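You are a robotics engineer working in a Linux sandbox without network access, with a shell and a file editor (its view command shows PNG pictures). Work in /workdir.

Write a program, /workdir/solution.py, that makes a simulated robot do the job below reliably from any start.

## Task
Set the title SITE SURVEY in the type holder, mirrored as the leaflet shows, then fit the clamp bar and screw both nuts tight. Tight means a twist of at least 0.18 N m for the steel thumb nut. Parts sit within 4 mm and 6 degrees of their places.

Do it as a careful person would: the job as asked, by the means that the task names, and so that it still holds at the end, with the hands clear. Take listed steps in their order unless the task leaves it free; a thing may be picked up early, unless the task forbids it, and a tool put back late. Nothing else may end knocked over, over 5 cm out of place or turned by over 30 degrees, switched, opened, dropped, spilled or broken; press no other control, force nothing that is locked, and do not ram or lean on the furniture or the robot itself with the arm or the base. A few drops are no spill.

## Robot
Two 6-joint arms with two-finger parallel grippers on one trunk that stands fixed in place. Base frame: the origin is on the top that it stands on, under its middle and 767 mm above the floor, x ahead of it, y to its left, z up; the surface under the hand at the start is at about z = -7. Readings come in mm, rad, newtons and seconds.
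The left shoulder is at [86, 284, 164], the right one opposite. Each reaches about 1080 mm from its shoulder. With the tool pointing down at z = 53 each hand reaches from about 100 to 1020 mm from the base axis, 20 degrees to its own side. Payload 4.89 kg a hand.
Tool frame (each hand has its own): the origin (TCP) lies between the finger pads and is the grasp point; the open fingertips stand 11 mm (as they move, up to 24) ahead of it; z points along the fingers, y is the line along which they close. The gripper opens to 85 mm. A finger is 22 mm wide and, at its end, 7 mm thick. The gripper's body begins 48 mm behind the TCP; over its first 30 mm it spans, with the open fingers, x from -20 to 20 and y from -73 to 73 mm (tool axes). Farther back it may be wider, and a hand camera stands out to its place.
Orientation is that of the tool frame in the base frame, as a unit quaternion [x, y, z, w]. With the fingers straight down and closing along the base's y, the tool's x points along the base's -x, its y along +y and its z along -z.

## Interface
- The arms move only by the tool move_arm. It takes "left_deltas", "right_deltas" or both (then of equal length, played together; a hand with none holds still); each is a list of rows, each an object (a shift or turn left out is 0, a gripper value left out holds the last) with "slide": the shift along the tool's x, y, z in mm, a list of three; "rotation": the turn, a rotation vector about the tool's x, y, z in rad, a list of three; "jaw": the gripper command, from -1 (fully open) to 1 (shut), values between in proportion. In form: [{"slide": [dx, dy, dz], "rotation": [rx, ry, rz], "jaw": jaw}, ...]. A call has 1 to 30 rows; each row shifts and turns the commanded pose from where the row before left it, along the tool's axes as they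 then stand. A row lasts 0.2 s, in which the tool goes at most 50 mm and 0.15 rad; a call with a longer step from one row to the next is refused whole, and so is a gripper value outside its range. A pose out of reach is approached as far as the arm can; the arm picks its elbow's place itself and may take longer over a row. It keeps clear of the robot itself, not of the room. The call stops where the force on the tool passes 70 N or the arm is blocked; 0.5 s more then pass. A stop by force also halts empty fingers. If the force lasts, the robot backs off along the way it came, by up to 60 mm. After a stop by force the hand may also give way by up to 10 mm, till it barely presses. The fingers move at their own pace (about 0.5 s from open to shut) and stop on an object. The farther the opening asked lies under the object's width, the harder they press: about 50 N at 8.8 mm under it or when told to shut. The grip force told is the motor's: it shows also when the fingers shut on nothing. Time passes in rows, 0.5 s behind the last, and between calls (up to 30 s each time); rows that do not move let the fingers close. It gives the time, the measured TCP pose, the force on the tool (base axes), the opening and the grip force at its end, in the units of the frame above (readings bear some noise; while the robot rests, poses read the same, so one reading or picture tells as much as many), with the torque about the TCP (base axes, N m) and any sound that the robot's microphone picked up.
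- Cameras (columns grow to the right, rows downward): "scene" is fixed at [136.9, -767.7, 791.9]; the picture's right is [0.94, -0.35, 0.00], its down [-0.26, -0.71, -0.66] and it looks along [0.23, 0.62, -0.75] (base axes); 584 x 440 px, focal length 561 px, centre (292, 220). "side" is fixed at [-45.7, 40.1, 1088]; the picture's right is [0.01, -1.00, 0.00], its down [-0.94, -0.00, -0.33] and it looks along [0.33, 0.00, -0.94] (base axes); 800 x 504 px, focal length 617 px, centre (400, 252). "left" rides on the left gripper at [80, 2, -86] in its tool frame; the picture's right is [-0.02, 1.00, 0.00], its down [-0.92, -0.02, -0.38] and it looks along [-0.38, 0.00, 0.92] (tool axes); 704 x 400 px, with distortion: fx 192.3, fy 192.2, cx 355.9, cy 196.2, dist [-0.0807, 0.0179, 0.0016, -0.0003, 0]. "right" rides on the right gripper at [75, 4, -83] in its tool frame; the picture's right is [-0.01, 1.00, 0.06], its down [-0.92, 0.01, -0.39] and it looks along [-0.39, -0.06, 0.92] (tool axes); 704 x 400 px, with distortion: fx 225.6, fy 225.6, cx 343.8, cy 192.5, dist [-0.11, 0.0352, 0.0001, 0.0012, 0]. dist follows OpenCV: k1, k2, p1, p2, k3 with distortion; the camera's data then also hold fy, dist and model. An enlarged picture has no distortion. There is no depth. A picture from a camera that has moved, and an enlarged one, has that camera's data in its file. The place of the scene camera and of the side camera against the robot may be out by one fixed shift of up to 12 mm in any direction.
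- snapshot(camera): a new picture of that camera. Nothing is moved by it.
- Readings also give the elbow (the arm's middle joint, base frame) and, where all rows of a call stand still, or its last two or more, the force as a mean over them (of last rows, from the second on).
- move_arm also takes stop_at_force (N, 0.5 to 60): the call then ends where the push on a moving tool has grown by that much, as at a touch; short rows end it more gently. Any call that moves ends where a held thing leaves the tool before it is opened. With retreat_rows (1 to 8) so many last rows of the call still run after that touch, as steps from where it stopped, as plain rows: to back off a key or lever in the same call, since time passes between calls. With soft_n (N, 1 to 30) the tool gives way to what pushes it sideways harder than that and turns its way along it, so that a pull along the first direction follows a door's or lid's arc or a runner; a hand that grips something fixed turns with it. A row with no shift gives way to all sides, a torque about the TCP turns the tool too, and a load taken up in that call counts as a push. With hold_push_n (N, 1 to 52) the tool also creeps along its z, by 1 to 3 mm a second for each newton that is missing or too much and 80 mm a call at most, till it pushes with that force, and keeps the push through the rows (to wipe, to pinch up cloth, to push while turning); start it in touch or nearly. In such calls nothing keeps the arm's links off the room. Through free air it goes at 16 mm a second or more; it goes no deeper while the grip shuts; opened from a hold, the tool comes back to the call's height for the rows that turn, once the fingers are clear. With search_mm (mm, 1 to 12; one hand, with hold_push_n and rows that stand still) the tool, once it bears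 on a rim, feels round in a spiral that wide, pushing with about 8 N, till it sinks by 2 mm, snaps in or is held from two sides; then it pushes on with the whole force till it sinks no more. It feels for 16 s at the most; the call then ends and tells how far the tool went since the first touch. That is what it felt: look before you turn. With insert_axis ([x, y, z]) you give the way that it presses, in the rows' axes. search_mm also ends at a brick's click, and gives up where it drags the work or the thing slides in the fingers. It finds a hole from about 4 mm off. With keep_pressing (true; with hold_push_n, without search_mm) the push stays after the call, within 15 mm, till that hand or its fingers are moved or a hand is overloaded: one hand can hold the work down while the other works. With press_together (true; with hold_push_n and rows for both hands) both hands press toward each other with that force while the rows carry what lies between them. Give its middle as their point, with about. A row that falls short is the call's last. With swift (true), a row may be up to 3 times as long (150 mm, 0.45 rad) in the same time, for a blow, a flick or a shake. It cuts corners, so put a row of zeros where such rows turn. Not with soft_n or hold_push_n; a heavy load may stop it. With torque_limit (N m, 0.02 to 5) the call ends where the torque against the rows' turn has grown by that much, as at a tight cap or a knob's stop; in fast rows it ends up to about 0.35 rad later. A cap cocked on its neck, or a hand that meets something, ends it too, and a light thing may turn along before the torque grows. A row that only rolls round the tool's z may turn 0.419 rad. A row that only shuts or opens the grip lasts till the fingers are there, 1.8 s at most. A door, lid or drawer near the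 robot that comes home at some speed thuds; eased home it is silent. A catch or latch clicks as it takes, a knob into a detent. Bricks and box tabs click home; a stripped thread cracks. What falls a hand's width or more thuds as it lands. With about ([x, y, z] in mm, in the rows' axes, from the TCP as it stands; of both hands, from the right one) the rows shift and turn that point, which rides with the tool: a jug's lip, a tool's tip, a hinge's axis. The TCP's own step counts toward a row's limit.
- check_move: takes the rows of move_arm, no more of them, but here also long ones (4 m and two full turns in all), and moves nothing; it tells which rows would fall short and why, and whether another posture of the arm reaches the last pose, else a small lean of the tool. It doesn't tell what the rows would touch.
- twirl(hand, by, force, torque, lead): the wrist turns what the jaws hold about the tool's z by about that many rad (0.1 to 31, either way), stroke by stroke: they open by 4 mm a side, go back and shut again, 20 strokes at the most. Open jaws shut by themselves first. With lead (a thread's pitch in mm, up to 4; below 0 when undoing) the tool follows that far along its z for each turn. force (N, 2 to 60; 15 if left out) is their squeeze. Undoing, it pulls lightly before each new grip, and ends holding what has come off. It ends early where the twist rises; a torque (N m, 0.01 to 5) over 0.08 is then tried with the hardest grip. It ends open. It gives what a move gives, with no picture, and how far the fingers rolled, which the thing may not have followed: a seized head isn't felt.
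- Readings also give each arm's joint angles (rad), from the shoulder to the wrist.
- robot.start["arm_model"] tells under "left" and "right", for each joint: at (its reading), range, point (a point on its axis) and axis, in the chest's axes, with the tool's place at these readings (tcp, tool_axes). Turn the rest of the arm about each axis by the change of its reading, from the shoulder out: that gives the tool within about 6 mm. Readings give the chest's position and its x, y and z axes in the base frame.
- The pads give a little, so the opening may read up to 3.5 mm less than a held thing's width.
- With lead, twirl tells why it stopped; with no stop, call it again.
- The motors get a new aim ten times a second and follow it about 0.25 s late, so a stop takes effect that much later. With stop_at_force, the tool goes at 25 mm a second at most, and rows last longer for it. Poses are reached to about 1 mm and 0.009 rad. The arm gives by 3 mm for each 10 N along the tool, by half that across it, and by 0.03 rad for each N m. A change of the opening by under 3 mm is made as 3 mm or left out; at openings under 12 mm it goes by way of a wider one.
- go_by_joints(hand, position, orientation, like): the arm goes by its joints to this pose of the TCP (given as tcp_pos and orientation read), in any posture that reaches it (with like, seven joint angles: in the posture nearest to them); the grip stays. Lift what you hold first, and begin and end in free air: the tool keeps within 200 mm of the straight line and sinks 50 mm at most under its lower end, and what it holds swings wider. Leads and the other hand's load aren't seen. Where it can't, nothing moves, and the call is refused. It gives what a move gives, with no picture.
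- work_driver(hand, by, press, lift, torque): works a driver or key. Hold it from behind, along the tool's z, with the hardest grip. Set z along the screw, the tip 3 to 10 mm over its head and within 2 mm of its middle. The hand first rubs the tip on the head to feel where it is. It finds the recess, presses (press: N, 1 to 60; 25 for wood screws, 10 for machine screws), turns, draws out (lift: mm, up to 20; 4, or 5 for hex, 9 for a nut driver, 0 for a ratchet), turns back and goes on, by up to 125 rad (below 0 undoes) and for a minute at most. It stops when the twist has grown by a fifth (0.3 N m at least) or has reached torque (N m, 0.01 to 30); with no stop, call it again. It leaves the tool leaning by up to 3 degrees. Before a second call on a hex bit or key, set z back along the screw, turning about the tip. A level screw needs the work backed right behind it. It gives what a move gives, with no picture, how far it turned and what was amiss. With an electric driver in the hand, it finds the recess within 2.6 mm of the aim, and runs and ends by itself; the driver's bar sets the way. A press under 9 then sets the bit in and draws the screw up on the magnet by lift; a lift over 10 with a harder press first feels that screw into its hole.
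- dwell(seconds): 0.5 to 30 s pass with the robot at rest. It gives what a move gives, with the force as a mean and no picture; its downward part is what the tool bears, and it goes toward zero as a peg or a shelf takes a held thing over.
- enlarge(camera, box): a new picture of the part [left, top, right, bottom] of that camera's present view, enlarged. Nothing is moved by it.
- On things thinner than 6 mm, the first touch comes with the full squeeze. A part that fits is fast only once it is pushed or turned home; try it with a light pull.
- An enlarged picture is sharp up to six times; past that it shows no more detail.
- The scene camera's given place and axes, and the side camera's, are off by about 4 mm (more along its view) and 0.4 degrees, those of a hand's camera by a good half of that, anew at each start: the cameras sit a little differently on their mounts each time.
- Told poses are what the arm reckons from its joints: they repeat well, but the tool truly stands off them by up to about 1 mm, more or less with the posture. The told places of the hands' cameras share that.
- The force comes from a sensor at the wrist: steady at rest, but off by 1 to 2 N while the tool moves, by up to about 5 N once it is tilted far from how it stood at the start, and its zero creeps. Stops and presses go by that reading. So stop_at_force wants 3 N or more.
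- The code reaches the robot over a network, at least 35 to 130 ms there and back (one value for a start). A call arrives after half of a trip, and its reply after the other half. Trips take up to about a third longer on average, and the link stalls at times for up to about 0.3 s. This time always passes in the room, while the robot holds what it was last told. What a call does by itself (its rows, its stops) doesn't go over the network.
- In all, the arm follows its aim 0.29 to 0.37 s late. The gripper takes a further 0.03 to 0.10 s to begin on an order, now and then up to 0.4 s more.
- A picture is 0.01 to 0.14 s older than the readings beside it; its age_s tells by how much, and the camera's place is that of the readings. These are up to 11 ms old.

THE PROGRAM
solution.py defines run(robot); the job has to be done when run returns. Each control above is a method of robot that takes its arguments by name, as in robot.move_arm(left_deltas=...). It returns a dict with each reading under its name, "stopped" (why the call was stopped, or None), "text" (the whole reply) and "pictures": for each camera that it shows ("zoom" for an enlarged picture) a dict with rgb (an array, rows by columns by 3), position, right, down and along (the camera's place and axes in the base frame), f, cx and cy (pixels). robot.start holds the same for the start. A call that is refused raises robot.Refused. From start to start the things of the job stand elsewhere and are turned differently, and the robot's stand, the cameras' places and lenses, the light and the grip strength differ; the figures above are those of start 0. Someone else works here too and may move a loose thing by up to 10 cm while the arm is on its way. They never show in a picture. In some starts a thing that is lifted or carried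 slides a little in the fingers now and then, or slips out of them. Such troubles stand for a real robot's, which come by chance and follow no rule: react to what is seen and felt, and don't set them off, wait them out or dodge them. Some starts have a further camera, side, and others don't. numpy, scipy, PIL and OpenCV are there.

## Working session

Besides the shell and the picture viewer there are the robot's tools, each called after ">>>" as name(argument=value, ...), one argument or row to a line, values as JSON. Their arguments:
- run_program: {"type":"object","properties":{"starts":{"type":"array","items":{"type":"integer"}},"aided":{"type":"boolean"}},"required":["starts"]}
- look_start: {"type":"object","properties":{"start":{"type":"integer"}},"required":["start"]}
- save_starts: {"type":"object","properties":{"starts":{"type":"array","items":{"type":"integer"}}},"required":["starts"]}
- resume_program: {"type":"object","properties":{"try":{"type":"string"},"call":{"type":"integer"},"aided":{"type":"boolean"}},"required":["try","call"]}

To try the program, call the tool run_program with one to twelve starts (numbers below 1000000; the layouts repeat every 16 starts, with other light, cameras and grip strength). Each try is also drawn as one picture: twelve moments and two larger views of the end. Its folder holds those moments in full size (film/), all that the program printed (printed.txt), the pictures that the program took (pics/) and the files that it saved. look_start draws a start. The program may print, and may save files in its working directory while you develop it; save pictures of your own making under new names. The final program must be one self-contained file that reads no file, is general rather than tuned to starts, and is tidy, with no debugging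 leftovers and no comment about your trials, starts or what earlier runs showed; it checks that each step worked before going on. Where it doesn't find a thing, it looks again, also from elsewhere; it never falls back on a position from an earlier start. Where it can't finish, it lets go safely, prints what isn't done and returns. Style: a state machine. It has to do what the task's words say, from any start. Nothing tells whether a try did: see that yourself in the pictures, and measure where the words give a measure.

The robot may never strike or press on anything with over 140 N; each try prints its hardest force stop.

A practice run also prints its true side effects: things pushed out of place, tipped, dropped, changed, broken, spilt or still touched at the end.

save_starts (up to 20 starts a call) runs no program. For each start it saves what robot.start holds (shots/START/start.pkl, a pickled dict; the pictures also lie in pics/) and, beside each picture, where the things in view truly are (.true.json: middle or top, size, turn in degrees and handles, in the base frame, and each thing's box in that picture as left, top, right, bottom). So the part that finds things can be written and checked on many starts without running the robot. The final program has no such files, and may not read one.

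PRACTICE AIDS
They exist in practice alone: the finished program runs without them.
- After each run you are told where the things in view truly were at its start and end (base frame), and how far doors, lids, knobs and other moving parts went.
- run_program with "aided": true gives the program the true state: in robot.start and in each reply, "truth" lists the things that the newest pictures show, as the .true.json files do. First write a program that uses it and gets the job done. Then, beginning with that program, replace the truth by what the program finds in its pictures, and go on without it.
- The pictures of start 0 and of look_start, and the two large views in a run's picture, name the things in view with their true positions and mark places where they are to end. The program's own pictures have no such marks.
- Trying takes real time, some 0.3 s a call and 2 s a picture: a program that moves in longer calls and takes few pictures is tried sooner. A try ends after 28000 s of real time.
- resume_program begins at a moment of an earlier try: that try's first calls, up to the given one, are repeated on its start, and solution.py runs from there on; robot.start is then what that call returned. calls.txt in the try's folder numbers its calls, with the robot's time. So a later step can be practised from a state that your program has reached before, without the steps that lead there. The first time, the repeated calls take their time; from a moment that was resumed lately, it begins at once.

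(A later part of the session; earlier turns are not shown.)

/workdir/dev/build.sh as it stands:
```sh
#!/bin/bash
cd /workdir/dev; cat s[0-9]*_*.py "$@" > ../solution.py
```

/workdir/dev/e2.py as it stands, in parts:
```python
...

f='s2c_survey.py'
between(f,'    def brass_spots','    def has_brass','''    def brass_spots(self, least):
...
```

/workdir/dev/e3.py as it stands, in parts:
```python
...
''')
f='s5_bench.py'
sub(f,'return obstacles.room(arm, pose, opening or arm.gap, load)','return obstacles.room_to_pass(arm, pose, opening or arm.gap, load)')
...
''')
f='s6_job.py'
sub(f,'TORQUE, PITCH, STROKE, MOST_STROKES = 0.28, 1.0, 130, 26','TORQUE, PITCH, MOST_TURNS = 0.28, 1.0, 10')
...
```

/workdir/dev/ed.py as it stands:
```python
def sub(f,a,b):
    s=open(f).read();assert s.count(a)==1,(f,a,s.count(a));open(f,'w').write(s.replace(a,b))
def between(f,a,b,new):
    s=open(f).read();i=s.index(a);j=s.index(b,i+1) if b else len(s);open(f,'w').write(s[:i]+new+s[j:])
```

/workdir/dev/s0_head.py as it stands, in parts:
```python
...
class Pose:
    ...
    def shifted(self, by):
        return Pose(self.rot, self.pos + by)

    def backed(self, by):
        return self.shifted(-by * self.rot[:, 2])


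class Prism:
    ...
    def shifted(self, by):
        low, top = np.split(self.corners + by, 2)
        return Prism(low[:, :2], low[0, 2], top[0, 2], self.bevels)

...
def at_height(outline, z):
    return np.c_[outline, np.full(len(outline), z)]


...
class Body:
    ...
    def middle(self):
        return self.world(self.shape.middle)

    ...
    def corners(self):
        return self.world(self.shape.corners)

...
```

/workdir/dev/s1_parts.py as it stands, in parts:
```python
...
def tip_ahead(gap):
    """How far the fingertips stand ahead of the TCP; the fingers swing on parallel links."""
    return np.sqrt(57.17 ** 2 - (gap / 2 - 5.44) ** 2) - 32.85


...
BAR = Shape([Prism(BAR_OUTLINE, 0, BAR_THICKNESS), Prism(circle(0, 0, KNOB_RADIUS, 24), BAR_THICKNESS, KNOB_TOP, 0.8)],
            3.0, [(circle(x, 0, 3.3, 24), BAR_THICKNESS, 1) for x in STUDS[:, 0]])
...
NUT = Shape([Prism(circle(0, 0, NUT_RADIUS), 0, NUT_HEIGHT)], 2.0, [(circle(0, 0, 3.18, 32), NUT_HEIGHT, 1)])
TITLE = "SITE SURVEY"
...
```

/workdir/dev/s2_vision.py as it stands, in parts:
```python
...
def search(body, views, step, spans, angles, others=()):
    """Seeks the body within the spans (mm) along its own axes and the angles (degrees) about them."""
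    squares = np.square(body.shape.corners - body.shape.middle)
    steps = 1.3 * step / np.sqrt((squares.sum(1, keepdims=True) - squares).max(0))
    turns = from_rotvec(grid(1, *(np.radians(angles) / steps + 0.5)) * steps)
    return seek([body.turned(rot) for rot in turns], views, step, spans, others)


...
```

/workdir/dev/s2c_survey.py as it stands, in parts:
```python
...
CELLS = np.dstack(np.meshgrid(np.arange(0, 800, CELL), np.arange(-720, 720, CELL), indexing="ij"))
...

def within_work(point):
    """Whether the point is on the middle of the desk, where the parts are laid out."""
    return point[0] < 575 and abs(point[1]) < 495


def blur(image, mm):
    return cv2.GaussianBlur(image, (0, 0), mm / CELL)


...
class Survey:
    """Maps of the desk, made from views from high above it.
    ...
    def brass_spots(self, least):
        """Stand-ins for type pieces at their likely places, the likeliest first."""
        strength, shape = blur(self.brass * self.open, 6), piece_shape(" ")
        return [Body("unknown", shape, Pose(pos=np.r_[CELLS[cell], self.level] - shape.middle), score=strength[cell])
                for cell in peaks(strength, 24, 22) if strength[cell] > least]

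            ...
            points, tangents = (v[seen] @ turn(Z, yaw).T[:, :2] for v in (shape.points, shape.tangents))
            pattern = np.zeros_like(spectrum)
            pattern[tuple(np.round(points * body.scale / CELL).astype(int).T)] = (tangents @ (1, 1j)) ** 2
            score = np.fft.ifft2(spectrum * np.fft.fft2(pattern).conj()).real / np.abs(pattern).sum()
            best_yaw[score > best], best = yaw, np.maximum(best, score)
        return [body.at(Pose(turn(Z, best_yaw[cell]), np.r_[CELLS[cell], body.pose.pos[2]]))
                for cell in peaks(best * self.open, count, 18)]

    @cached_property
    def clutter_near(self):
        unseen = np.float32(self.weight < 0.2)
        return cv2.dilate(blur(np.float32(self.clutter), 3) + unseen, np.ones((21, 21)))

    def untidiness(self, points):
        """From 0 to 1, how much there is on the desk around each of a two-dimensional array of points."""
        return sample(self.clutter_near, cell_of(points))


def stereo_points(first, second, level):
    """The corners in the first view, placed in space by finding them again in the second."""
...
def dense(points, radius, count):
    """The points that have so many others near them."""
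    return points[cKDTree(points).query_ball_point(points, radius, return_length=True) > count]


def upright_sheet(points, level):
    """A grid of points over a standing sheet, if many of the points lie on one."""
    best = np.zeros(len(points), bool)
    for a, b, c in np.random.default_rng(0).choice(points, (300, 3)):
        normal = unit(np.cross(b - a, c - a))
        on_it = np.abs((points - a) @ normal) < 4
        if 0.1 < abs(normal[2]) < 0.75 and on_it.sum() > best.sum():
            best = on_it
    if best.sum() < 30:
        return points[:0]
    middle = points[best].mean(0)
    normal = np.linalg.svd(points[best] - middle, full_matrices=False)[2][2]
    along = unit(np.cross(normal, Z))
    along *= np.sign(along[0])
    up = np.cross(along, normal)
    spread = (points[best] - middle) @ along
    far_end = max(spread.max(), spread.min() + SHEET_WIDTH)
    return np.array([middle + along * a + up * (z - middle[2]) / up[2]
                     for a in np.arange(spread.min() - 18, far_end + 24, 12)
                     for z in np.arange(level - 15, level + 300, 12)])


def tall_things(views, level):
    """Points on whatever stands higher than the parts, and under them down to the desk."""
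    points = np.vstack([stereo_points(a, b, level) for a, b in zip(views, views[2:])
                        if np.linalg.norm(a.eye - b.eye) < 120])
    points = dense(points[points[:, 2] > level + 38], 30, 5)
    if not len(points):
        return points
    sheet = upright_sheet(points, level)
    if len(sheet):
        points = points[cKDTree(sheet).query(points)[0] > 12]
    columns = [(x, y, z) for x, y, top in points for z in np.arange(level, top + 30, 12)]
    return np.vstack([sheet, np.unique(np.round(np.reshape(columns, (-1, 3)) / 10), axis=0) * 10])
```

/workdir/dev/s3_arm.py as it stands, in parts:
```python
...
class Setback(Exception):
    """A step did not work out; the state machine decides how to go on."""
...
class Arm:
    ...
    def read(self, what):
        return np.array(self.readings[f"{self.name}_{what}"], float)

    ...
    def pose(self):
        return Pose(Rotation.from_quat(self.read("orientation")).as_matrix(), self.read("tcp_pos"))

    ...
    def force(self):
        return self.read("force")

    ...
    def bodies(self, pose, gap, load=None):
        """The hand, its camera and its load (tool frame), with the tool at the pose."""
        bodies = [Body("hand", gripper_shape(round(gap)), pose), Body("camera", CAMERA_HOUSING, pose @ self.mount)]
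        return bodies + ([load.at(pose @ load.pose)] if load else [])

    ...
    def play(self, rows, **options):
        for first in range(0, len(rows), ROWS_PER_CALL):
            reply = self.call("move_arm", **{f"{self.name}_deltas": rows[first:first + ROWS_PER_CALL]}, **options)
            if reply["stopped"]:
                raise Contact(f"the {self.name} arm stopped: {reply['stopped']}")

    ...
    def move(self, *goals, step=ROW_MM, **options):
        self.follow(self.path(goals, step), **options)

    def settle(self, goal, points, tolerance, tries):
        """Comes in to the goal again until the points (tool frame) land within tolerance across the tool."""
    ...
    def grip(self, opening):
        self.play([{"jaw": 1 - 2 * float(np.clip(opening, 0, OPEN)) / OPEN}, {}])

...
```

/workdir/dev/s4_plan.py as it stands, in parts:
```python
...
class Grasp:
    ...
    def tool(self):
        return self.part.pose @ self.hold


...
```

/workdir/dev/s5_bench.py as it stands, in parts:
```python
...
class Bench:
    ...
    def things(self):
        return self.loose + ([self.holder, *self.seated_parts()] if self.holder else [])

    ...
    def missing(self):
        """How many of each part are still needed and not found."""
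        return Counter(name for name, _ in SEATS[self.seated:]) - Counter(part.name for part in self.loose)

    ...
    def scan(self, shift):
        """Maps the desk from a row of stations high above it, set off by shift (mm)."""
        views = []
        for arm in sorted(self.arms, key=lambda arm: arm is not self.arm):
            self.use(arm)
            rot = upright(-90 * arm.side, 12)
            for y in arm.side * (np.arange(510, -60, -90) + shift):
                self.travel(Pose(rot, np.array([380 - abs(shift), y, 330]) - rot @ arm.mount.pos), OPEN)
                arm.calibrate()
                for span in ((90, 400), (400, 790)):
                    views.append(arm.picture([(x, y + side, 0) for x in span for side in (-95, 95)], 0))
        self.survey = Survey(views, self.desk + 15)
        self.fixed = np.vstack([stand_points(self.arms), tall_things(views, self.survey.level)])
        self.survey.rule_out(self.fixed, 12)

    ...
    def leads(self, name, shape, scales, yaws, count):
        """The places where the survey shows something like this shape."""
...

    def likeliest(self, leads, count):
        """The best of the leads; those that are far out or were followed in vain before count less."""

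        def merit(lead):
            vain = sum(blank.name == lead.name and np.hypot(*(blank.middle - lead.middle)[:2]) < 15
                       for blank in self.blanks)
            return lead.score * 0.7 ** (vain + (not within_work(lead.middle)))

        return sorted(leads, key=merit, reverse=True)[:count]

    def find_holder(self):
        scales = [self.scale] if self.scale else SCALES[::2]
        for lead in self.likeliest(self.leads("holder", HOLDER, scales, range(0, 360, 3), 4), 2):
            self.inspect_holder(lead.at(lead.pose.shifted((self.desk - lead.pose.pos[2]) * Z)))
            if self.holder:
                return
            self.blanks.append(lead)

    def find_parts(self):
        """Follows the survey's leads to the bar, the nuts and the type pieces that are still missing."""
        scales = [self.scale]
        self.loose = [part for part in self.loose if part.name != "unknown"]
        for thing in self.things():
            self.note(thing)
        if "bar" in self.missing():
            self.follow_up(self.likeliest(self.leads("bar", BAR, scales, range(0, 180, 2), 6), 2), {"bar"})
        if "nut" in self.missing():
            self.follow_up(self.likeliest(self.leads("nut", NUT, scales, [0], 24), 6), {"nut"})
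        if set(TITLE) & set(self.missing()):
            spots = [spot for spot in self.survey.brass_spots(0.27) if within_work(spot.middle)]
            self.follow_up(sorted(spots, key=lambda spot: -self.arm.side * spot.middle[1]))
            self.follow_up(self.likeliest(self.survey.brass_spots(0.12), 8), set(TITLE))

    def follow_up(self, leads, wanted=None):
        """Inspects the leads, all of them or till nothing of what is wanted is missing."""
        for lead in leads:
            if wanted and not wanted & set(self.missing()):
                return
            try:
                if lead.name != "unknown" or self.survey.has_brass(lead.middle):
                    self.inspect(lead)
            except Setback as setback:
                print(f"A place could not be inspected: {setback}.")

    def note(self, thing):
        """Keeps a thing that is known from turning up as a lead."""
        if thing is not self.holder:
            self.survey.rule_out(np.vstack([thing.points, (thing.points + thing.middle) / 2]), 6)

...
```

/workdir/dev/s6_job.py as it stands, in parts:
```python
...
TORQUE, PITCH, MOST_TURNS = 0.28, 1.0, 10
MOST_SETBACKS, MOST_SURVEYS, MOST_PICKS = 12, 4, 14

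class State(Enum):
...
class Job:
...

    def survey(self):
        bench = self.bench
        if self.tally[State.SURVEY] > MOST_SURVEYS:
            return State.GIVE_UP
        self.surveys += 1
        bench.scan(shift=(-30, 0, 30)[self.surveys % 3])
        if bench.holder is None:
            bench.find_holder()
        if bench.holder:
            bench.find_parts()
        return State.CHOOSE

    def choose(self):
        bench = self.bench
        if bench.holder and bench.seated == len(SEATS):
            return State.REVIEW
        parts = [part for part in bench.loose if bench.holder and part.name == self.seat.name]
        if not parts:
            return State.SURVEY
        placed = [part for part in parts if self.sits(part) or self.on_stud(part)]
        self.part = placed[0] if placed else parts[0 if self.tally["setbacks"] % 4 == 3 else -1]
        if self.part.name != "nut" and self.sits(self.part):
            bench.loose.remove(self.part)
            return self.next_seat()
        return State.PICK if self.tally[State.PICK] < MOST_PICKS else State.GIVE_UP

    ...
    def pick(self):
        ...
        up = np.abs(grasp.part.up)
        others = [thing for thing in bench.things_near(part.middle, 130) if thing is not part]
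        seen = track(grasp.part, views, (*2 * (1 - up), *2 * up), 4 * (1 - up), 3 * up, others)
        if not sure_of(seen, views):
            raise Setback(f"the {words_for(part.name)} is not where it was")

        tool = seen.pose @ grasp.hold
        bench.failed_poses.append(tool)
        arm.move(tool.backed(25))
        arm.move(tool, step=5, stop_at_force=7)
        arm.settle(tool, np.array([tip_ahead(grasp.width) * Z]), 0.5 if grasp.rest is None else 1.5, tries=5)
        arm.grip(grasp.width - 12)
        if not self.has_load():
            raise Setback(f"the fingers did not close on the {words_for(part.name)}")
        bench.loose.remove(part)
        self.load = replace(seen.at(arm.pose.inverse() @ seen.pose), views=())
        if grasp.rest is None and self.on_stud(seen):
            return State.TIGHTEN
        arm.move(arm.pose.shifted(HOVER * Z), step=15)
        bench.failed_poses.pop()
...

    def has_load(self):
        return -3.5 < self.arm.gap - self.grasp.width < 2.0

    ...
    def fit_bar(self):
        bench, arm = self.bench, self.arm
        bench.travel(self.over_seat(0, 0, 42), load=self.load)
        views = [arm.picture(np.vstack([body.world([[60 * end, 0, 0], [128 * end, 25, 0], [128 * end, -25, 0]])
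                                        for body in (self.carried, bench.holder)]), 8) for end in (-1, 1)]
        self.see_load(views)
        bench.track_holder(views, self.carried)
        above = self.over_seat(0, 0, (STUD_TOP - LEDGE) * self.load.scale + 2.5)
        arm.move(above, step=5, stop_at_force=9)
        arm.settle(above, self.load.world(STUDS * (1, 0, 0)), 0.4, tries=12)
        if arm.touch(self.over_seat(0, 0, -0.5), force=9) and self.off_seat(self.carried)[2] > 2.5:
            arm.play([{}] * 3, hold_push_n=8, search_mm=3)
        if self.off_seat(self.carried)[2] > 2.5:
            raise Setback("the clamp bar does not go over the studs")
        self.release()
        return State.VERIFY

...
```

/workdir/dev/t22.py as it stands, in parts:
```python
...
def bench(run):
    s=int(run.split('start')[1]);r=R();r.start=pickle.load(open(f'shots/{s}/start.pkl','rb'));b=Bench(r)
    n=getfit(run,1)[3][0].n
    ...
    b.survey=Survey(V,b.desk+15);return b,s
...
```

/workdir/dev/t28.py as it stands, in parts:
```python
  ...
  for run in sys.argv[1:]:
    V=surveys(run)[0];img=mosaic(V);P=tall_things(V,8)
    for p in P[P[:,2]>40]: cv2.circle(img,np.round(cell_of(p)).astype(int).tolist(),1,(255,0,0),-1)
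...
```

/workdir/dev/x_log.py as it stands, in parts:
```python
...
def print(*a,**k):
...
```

View /workdir/pics/a.png

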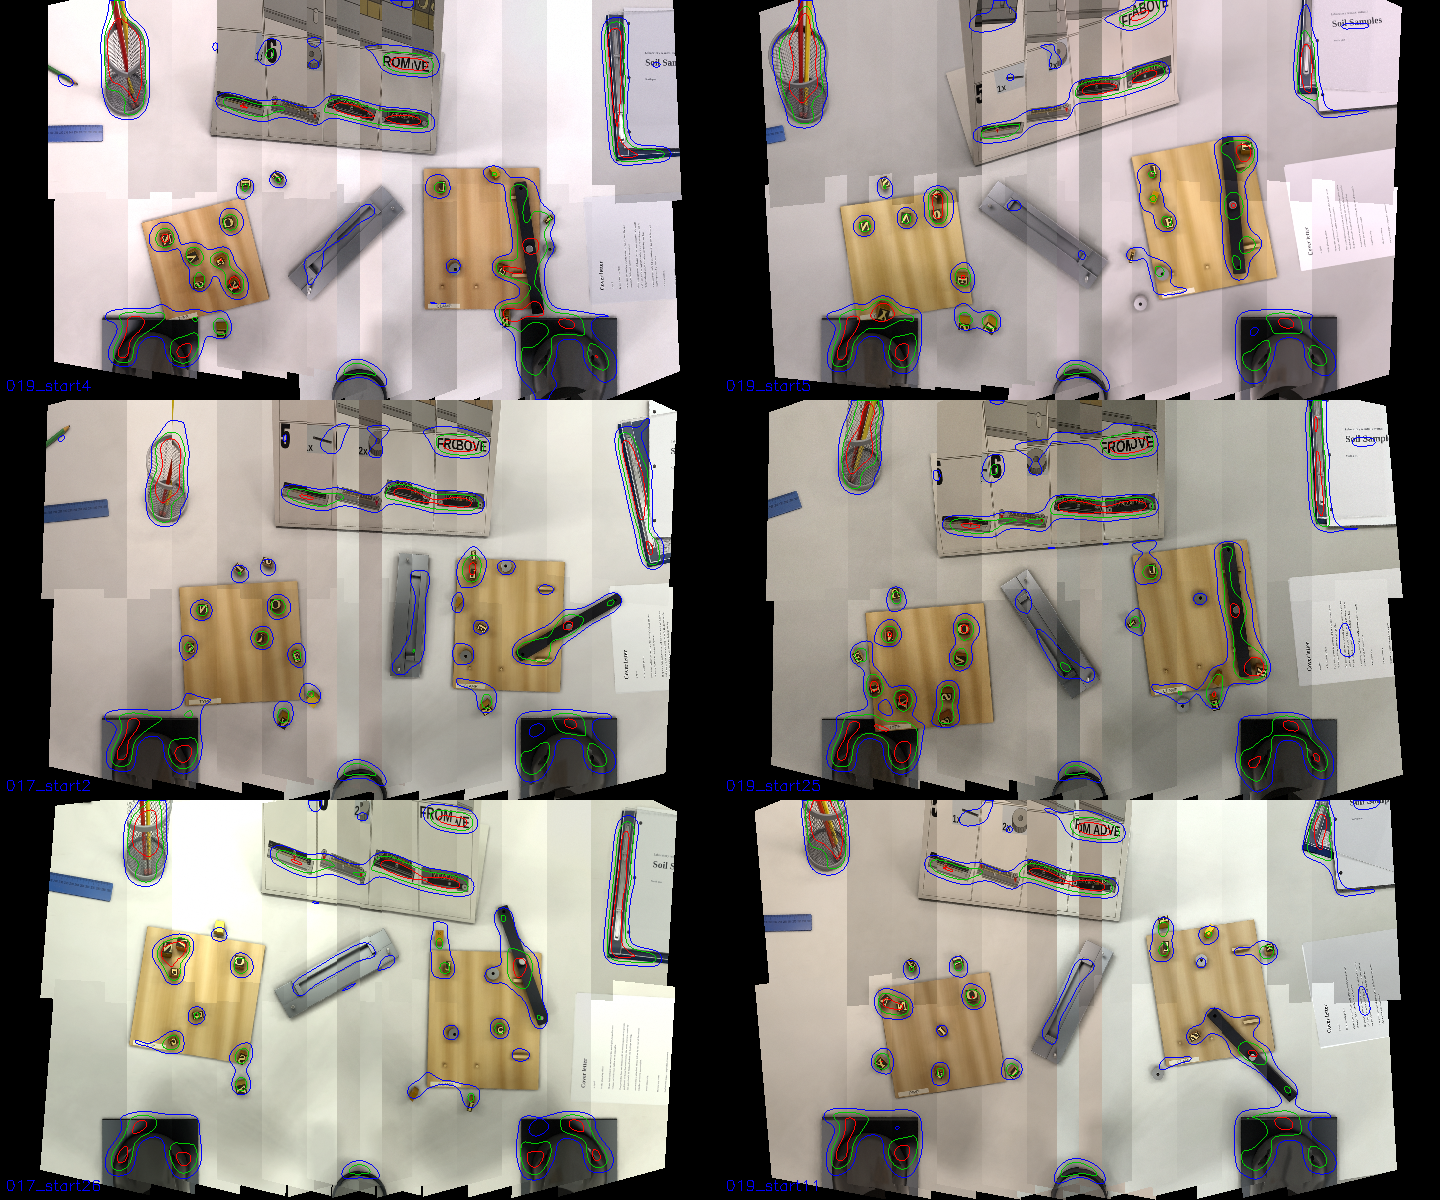

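```bash
cd /workdir/dev; cat ed.py; cat > e4.py <<'E'
from ed import *
f='s2c_survey.py'
sub(f,'''def within_work(point):
    """Whether the point is on the middle of the desk, where the parts are laid out."""
    return point[0] < 575 and abs(point[1]) < 495
''','''def off_middle(point):
    """How far the point lies outside the middle of the desk, where the work is laid out."""
    return max(0.0, point[0] - 575, abs(point[1]) - 495)
''')
sub(f,'''    @cached_property
    def clutter_near(self):''','''    def standing_behind(self):
        """Spots on the things whose picture stretches to the back of the desk, as that of a tall thing does."""
        labels = cv2.connectedComponents(np.uint8(blur(self.clutter, 16) > 0.25))[1][::6, ::6]
        spots = CELLS[::6, ::6]
        stretched = (labels > 0) & np.isin(labels, labels[spots[..., 0] > 700])
        return spots[stretched & (np.abs(spots[..., 0] - 635) < 85)]

    @cached_property
    def clutter_near(self):''')
s=open(f).read();i=s.index('def tall_things')
s=s[:i]+'''def tall_things(survey):
    """Points on whatever stands higher than the parts, or may do so, and under them down to the desk."""
    views, level = survey.views, survey.level
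    points = np.vstack([stereo_points(a, b, level) for a, b in zip(views, views[2:])
                        if np.linalg.norm(a.eye - b.eye) < 120])
    points = dense(points[points[:, 2] > level + 38], 30, 5)
    sheet = upright_sheet(points, level)
    points = dense(points[cKDTree(sheet).query(points)[0] > 12], 30, 20)
    tops = np.vstack([points, at_height(survey.standing_behind(), level + 130)])
    columns = [(x, y, z) for x, y, top in tops for z in np.arange(level, top + 30, 12)]
    return np.vstack([sheet, np.unique(np.round(np.reshape(columns, (-1, 3)) / 12), axis=0) * 12])
'''
open(f,'w').write(s)
sub(f,'''    for a, b, c in np.random.default_rng(0).choice(points, (300, 3)):''','''    for a, b, c in np.random.default_rng(0).choice(points, (300, 3)) if len(points) else ():''')
f='s5_bench.py'
sub(f,'tall_things(views, self.survey.level)','tall_things(self.survey)')
sub(f,'''    def likeliest(self, leads, count):
        """The best of the leads; those that are far out or were followed in vain before count less."""
''','''    def likeliest(self, leads, count, margin):
        """The best leads within a margin of the desk's middle; those that were followed in vain count less."""
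''')
sub(f,'''            return lead.score * 0.7 ** (vain + (not within_work(lead.middle)))

        return sorted(leads, key=merit, reverse=True)[:count]

    def find_holder(self):''','''            return lead.score * 0.7 ** (vain + (off_middle(lead.middle) > 0))

        return sorted((lead for lead in leads if off_middle(lead.middle) <= margin), key=merit, reverse=True)[:count]

    def find_holder(self, margin):''')
sub(f,'range(0, 360, 3), 4), 2):','range(0, 360, 3), 4), 2, margin):')
between(f,'    def find_parts(self):','    def follow_up(','''    def find_parts(self, margin):
        """Follows the survey's leads to the bar, the nuts and the type pieces that are still missing."""
        scales, pieces_missing = [self.scale], set(TITLE) & set(self.missing())
        if pieces_missing:
            self.loose = [part for part in self.loose if part.name != "unknown"]
        for thing in self.things():
            self.note(thing)
        if "bar" in self.missing():
            self.follow_up(self.likeliest(self.leads("bar", BAR, scales, range(0, 180, 2), 6), 2, margin), {"bar"})
        if "nut" in self.missing():
            self.follow_up(self.likeliest(self.leads("nut", NUT, scales, [0], 24), 6, margin), {"nut"})
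        if pieces_missing:
            spots = [spot for spot in self.survey.brass_spots(0.27) if not off_middle(spot.middle)]
            self.follow_up(sorted(spots, key=lambda spot: -self.arm.side * spot.middle[1]))
            self.follow_up(self.likeliest(self.survey.brass_spots(0.12), 8 if margin else 3, margin), set(TITLE))

''')
f='s6_job.py'
sub(f,'MOST_SETBACKS, MOST_SURVEYS, MOST_PICKS = 12, 4, 14','MOST_SETBACKS, MOST_SURVEYS, MOST_PICKS = 14, 7, 16')
sub(f,'''        if bench.holder is None:
            bench.find_holder()
        if bench.holder:
            bench.find_parts()
''','''        margin = 50 * (self.tally[State.SURVEY] - 1)
        if bench.holder is None:
            bench.find_holder(margin)
        if bench.holder:
            bench.find_parts(margin)
''')
sub(f,'''    def survey(self):
''','''    def survey(self):
        """Maps the desk and looks for what is missing, each time from other stations and farther out."""
''')
sub(f,'''        if not parts:
            return State.SURVEY''','''        if not parts or self.tally[State.PICK] > 5 * self.tally[State.SURVEY] + 4:
            return State.SURVEY''')
sub(f,'''        arm.move(tool.backed(25))
        arm.move(tool, step=5, stop_at_force=7)
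        arm.settle(tool, np.array([tip_ahead(grasp.width) * Z]), 0.5 if grasp.rest is None else 1.5, tries=5)
        arm.grip(''','''        self.reach_down(tool, seen.corners[:, 2].max())
        arm.grip(''')
sub(f,'''    def has_load(self):''','''    def reach_down(self, tool, top):
        """Brings the open fingers down beside a part; for a mere shift it will do if they get under its top."""
        arm, grasp = self.arm, self.grasp
        arm.move(tool.backed(25))
        free = arm.force
        with suppress(Contact):
            arm.move(tool, step=5, stop_at_force=7)
            if arm.force[2] < free[2] + 4:
                return arm.settle(tool, np.array([tip_ahead(grasp.width) * Z]), 0.5 if grasp.rest is None else 1.5, 5)
        if grasp.rest is None or arm.bodies(arm.pose, arm.gap)[0].corners[:, 2].min() > top - 3.5:
            raise Setback("the fingers met something on their way down")
        arm.move(arm.pose.shifted(2 * Z))

    def has_load(self):''')
sub(f,'''            arm.play([{}] * 3, hold_push_n=8, search_mm=3)''','''            with suppress(Contact):
                arm.play([{}] * 3, hold_push_n=8, search_mm=3)''')
E
python3 e4.py && ./build.sh x_log.py && grep -n "within_work" s*.py; grep -n "def find_parts" -A20 s5_bench.py | tail -6; python3 - <<'E'
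import numpy as np
from scipy.spatial import cKDTree
e=np.zeros((0,3));p=np.ones((4,3))
print(cKDTree(e).query(p)[0], cKDTree(e).query(e)[0], cKDTree(e).query_ball_point(e,3,return_length=True))
E
grep -h "mv" /workdir/runs/019_start{0,1,11,12,4,5}/trace.txt -A0 >/dev/null; python3 - <<'E'
import re,glob,numpy as np
D=[]
for f in glob.glob('/workdir/runs/019_*/trace.txt'):
    L=open(f).read().split('\n')
    for i,l in enumerate(L):
        if ' grasp ' in l:
            j=next((k for k in range(i,min(i+8,len(L))) if ' track ' in L[k]),None)
            if j and ' mv ' in L[j+1] and ' mv ' in L[j+2]:
                F=[float(re.search(r'F \[(.*?)\]',L[k]).group(1).split()[2]) for k in (j+1,j+2)];D.append(F[1]-F[0])
print(len(D),np.sort(D)[-12:])
E
```

```text
def sub(f,a,b):
    s=open(f).read();assert s.count(a)==1,(f,a,s.count(a));open(f,'w').write(s.replace(a,b))
def between(f,a,b,new):
    s=open(f).read();i=s.index(a);j=s.index(b,i+1) if b else len(s);open(f,'w').write(s[:i]+new+s[j:])
291-
292-    def follow_up(self, leads, wanted=None):
293-        """Inspects the leads, all of them or till nothing of what is wanted is missing."""
294-        for lead in leads:
295-            if wanted and not wanted & set(self.missing()):
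296-                return
[inf inf inf inf] [] []
173 [0.7 0.7 0.8 0.9 0.9 0.9 0.9 0.9 0.9 0.9 1.1 1.6]
```

```bash
cd /workdir/dev; python3 - <<'E'
from ed import *
sub('s6_job.py','free[2] + 4','free[2] + 3')
sub('t28.py','P=tall_things(V,8)','P=tall_things(Survey(V,8));print(len(P))')
E
./build.sh x_log.py; python3 t28.py 019_start4 019_start5 017_start2 019_start25
```

```text
4230
3490
4115
3295
```

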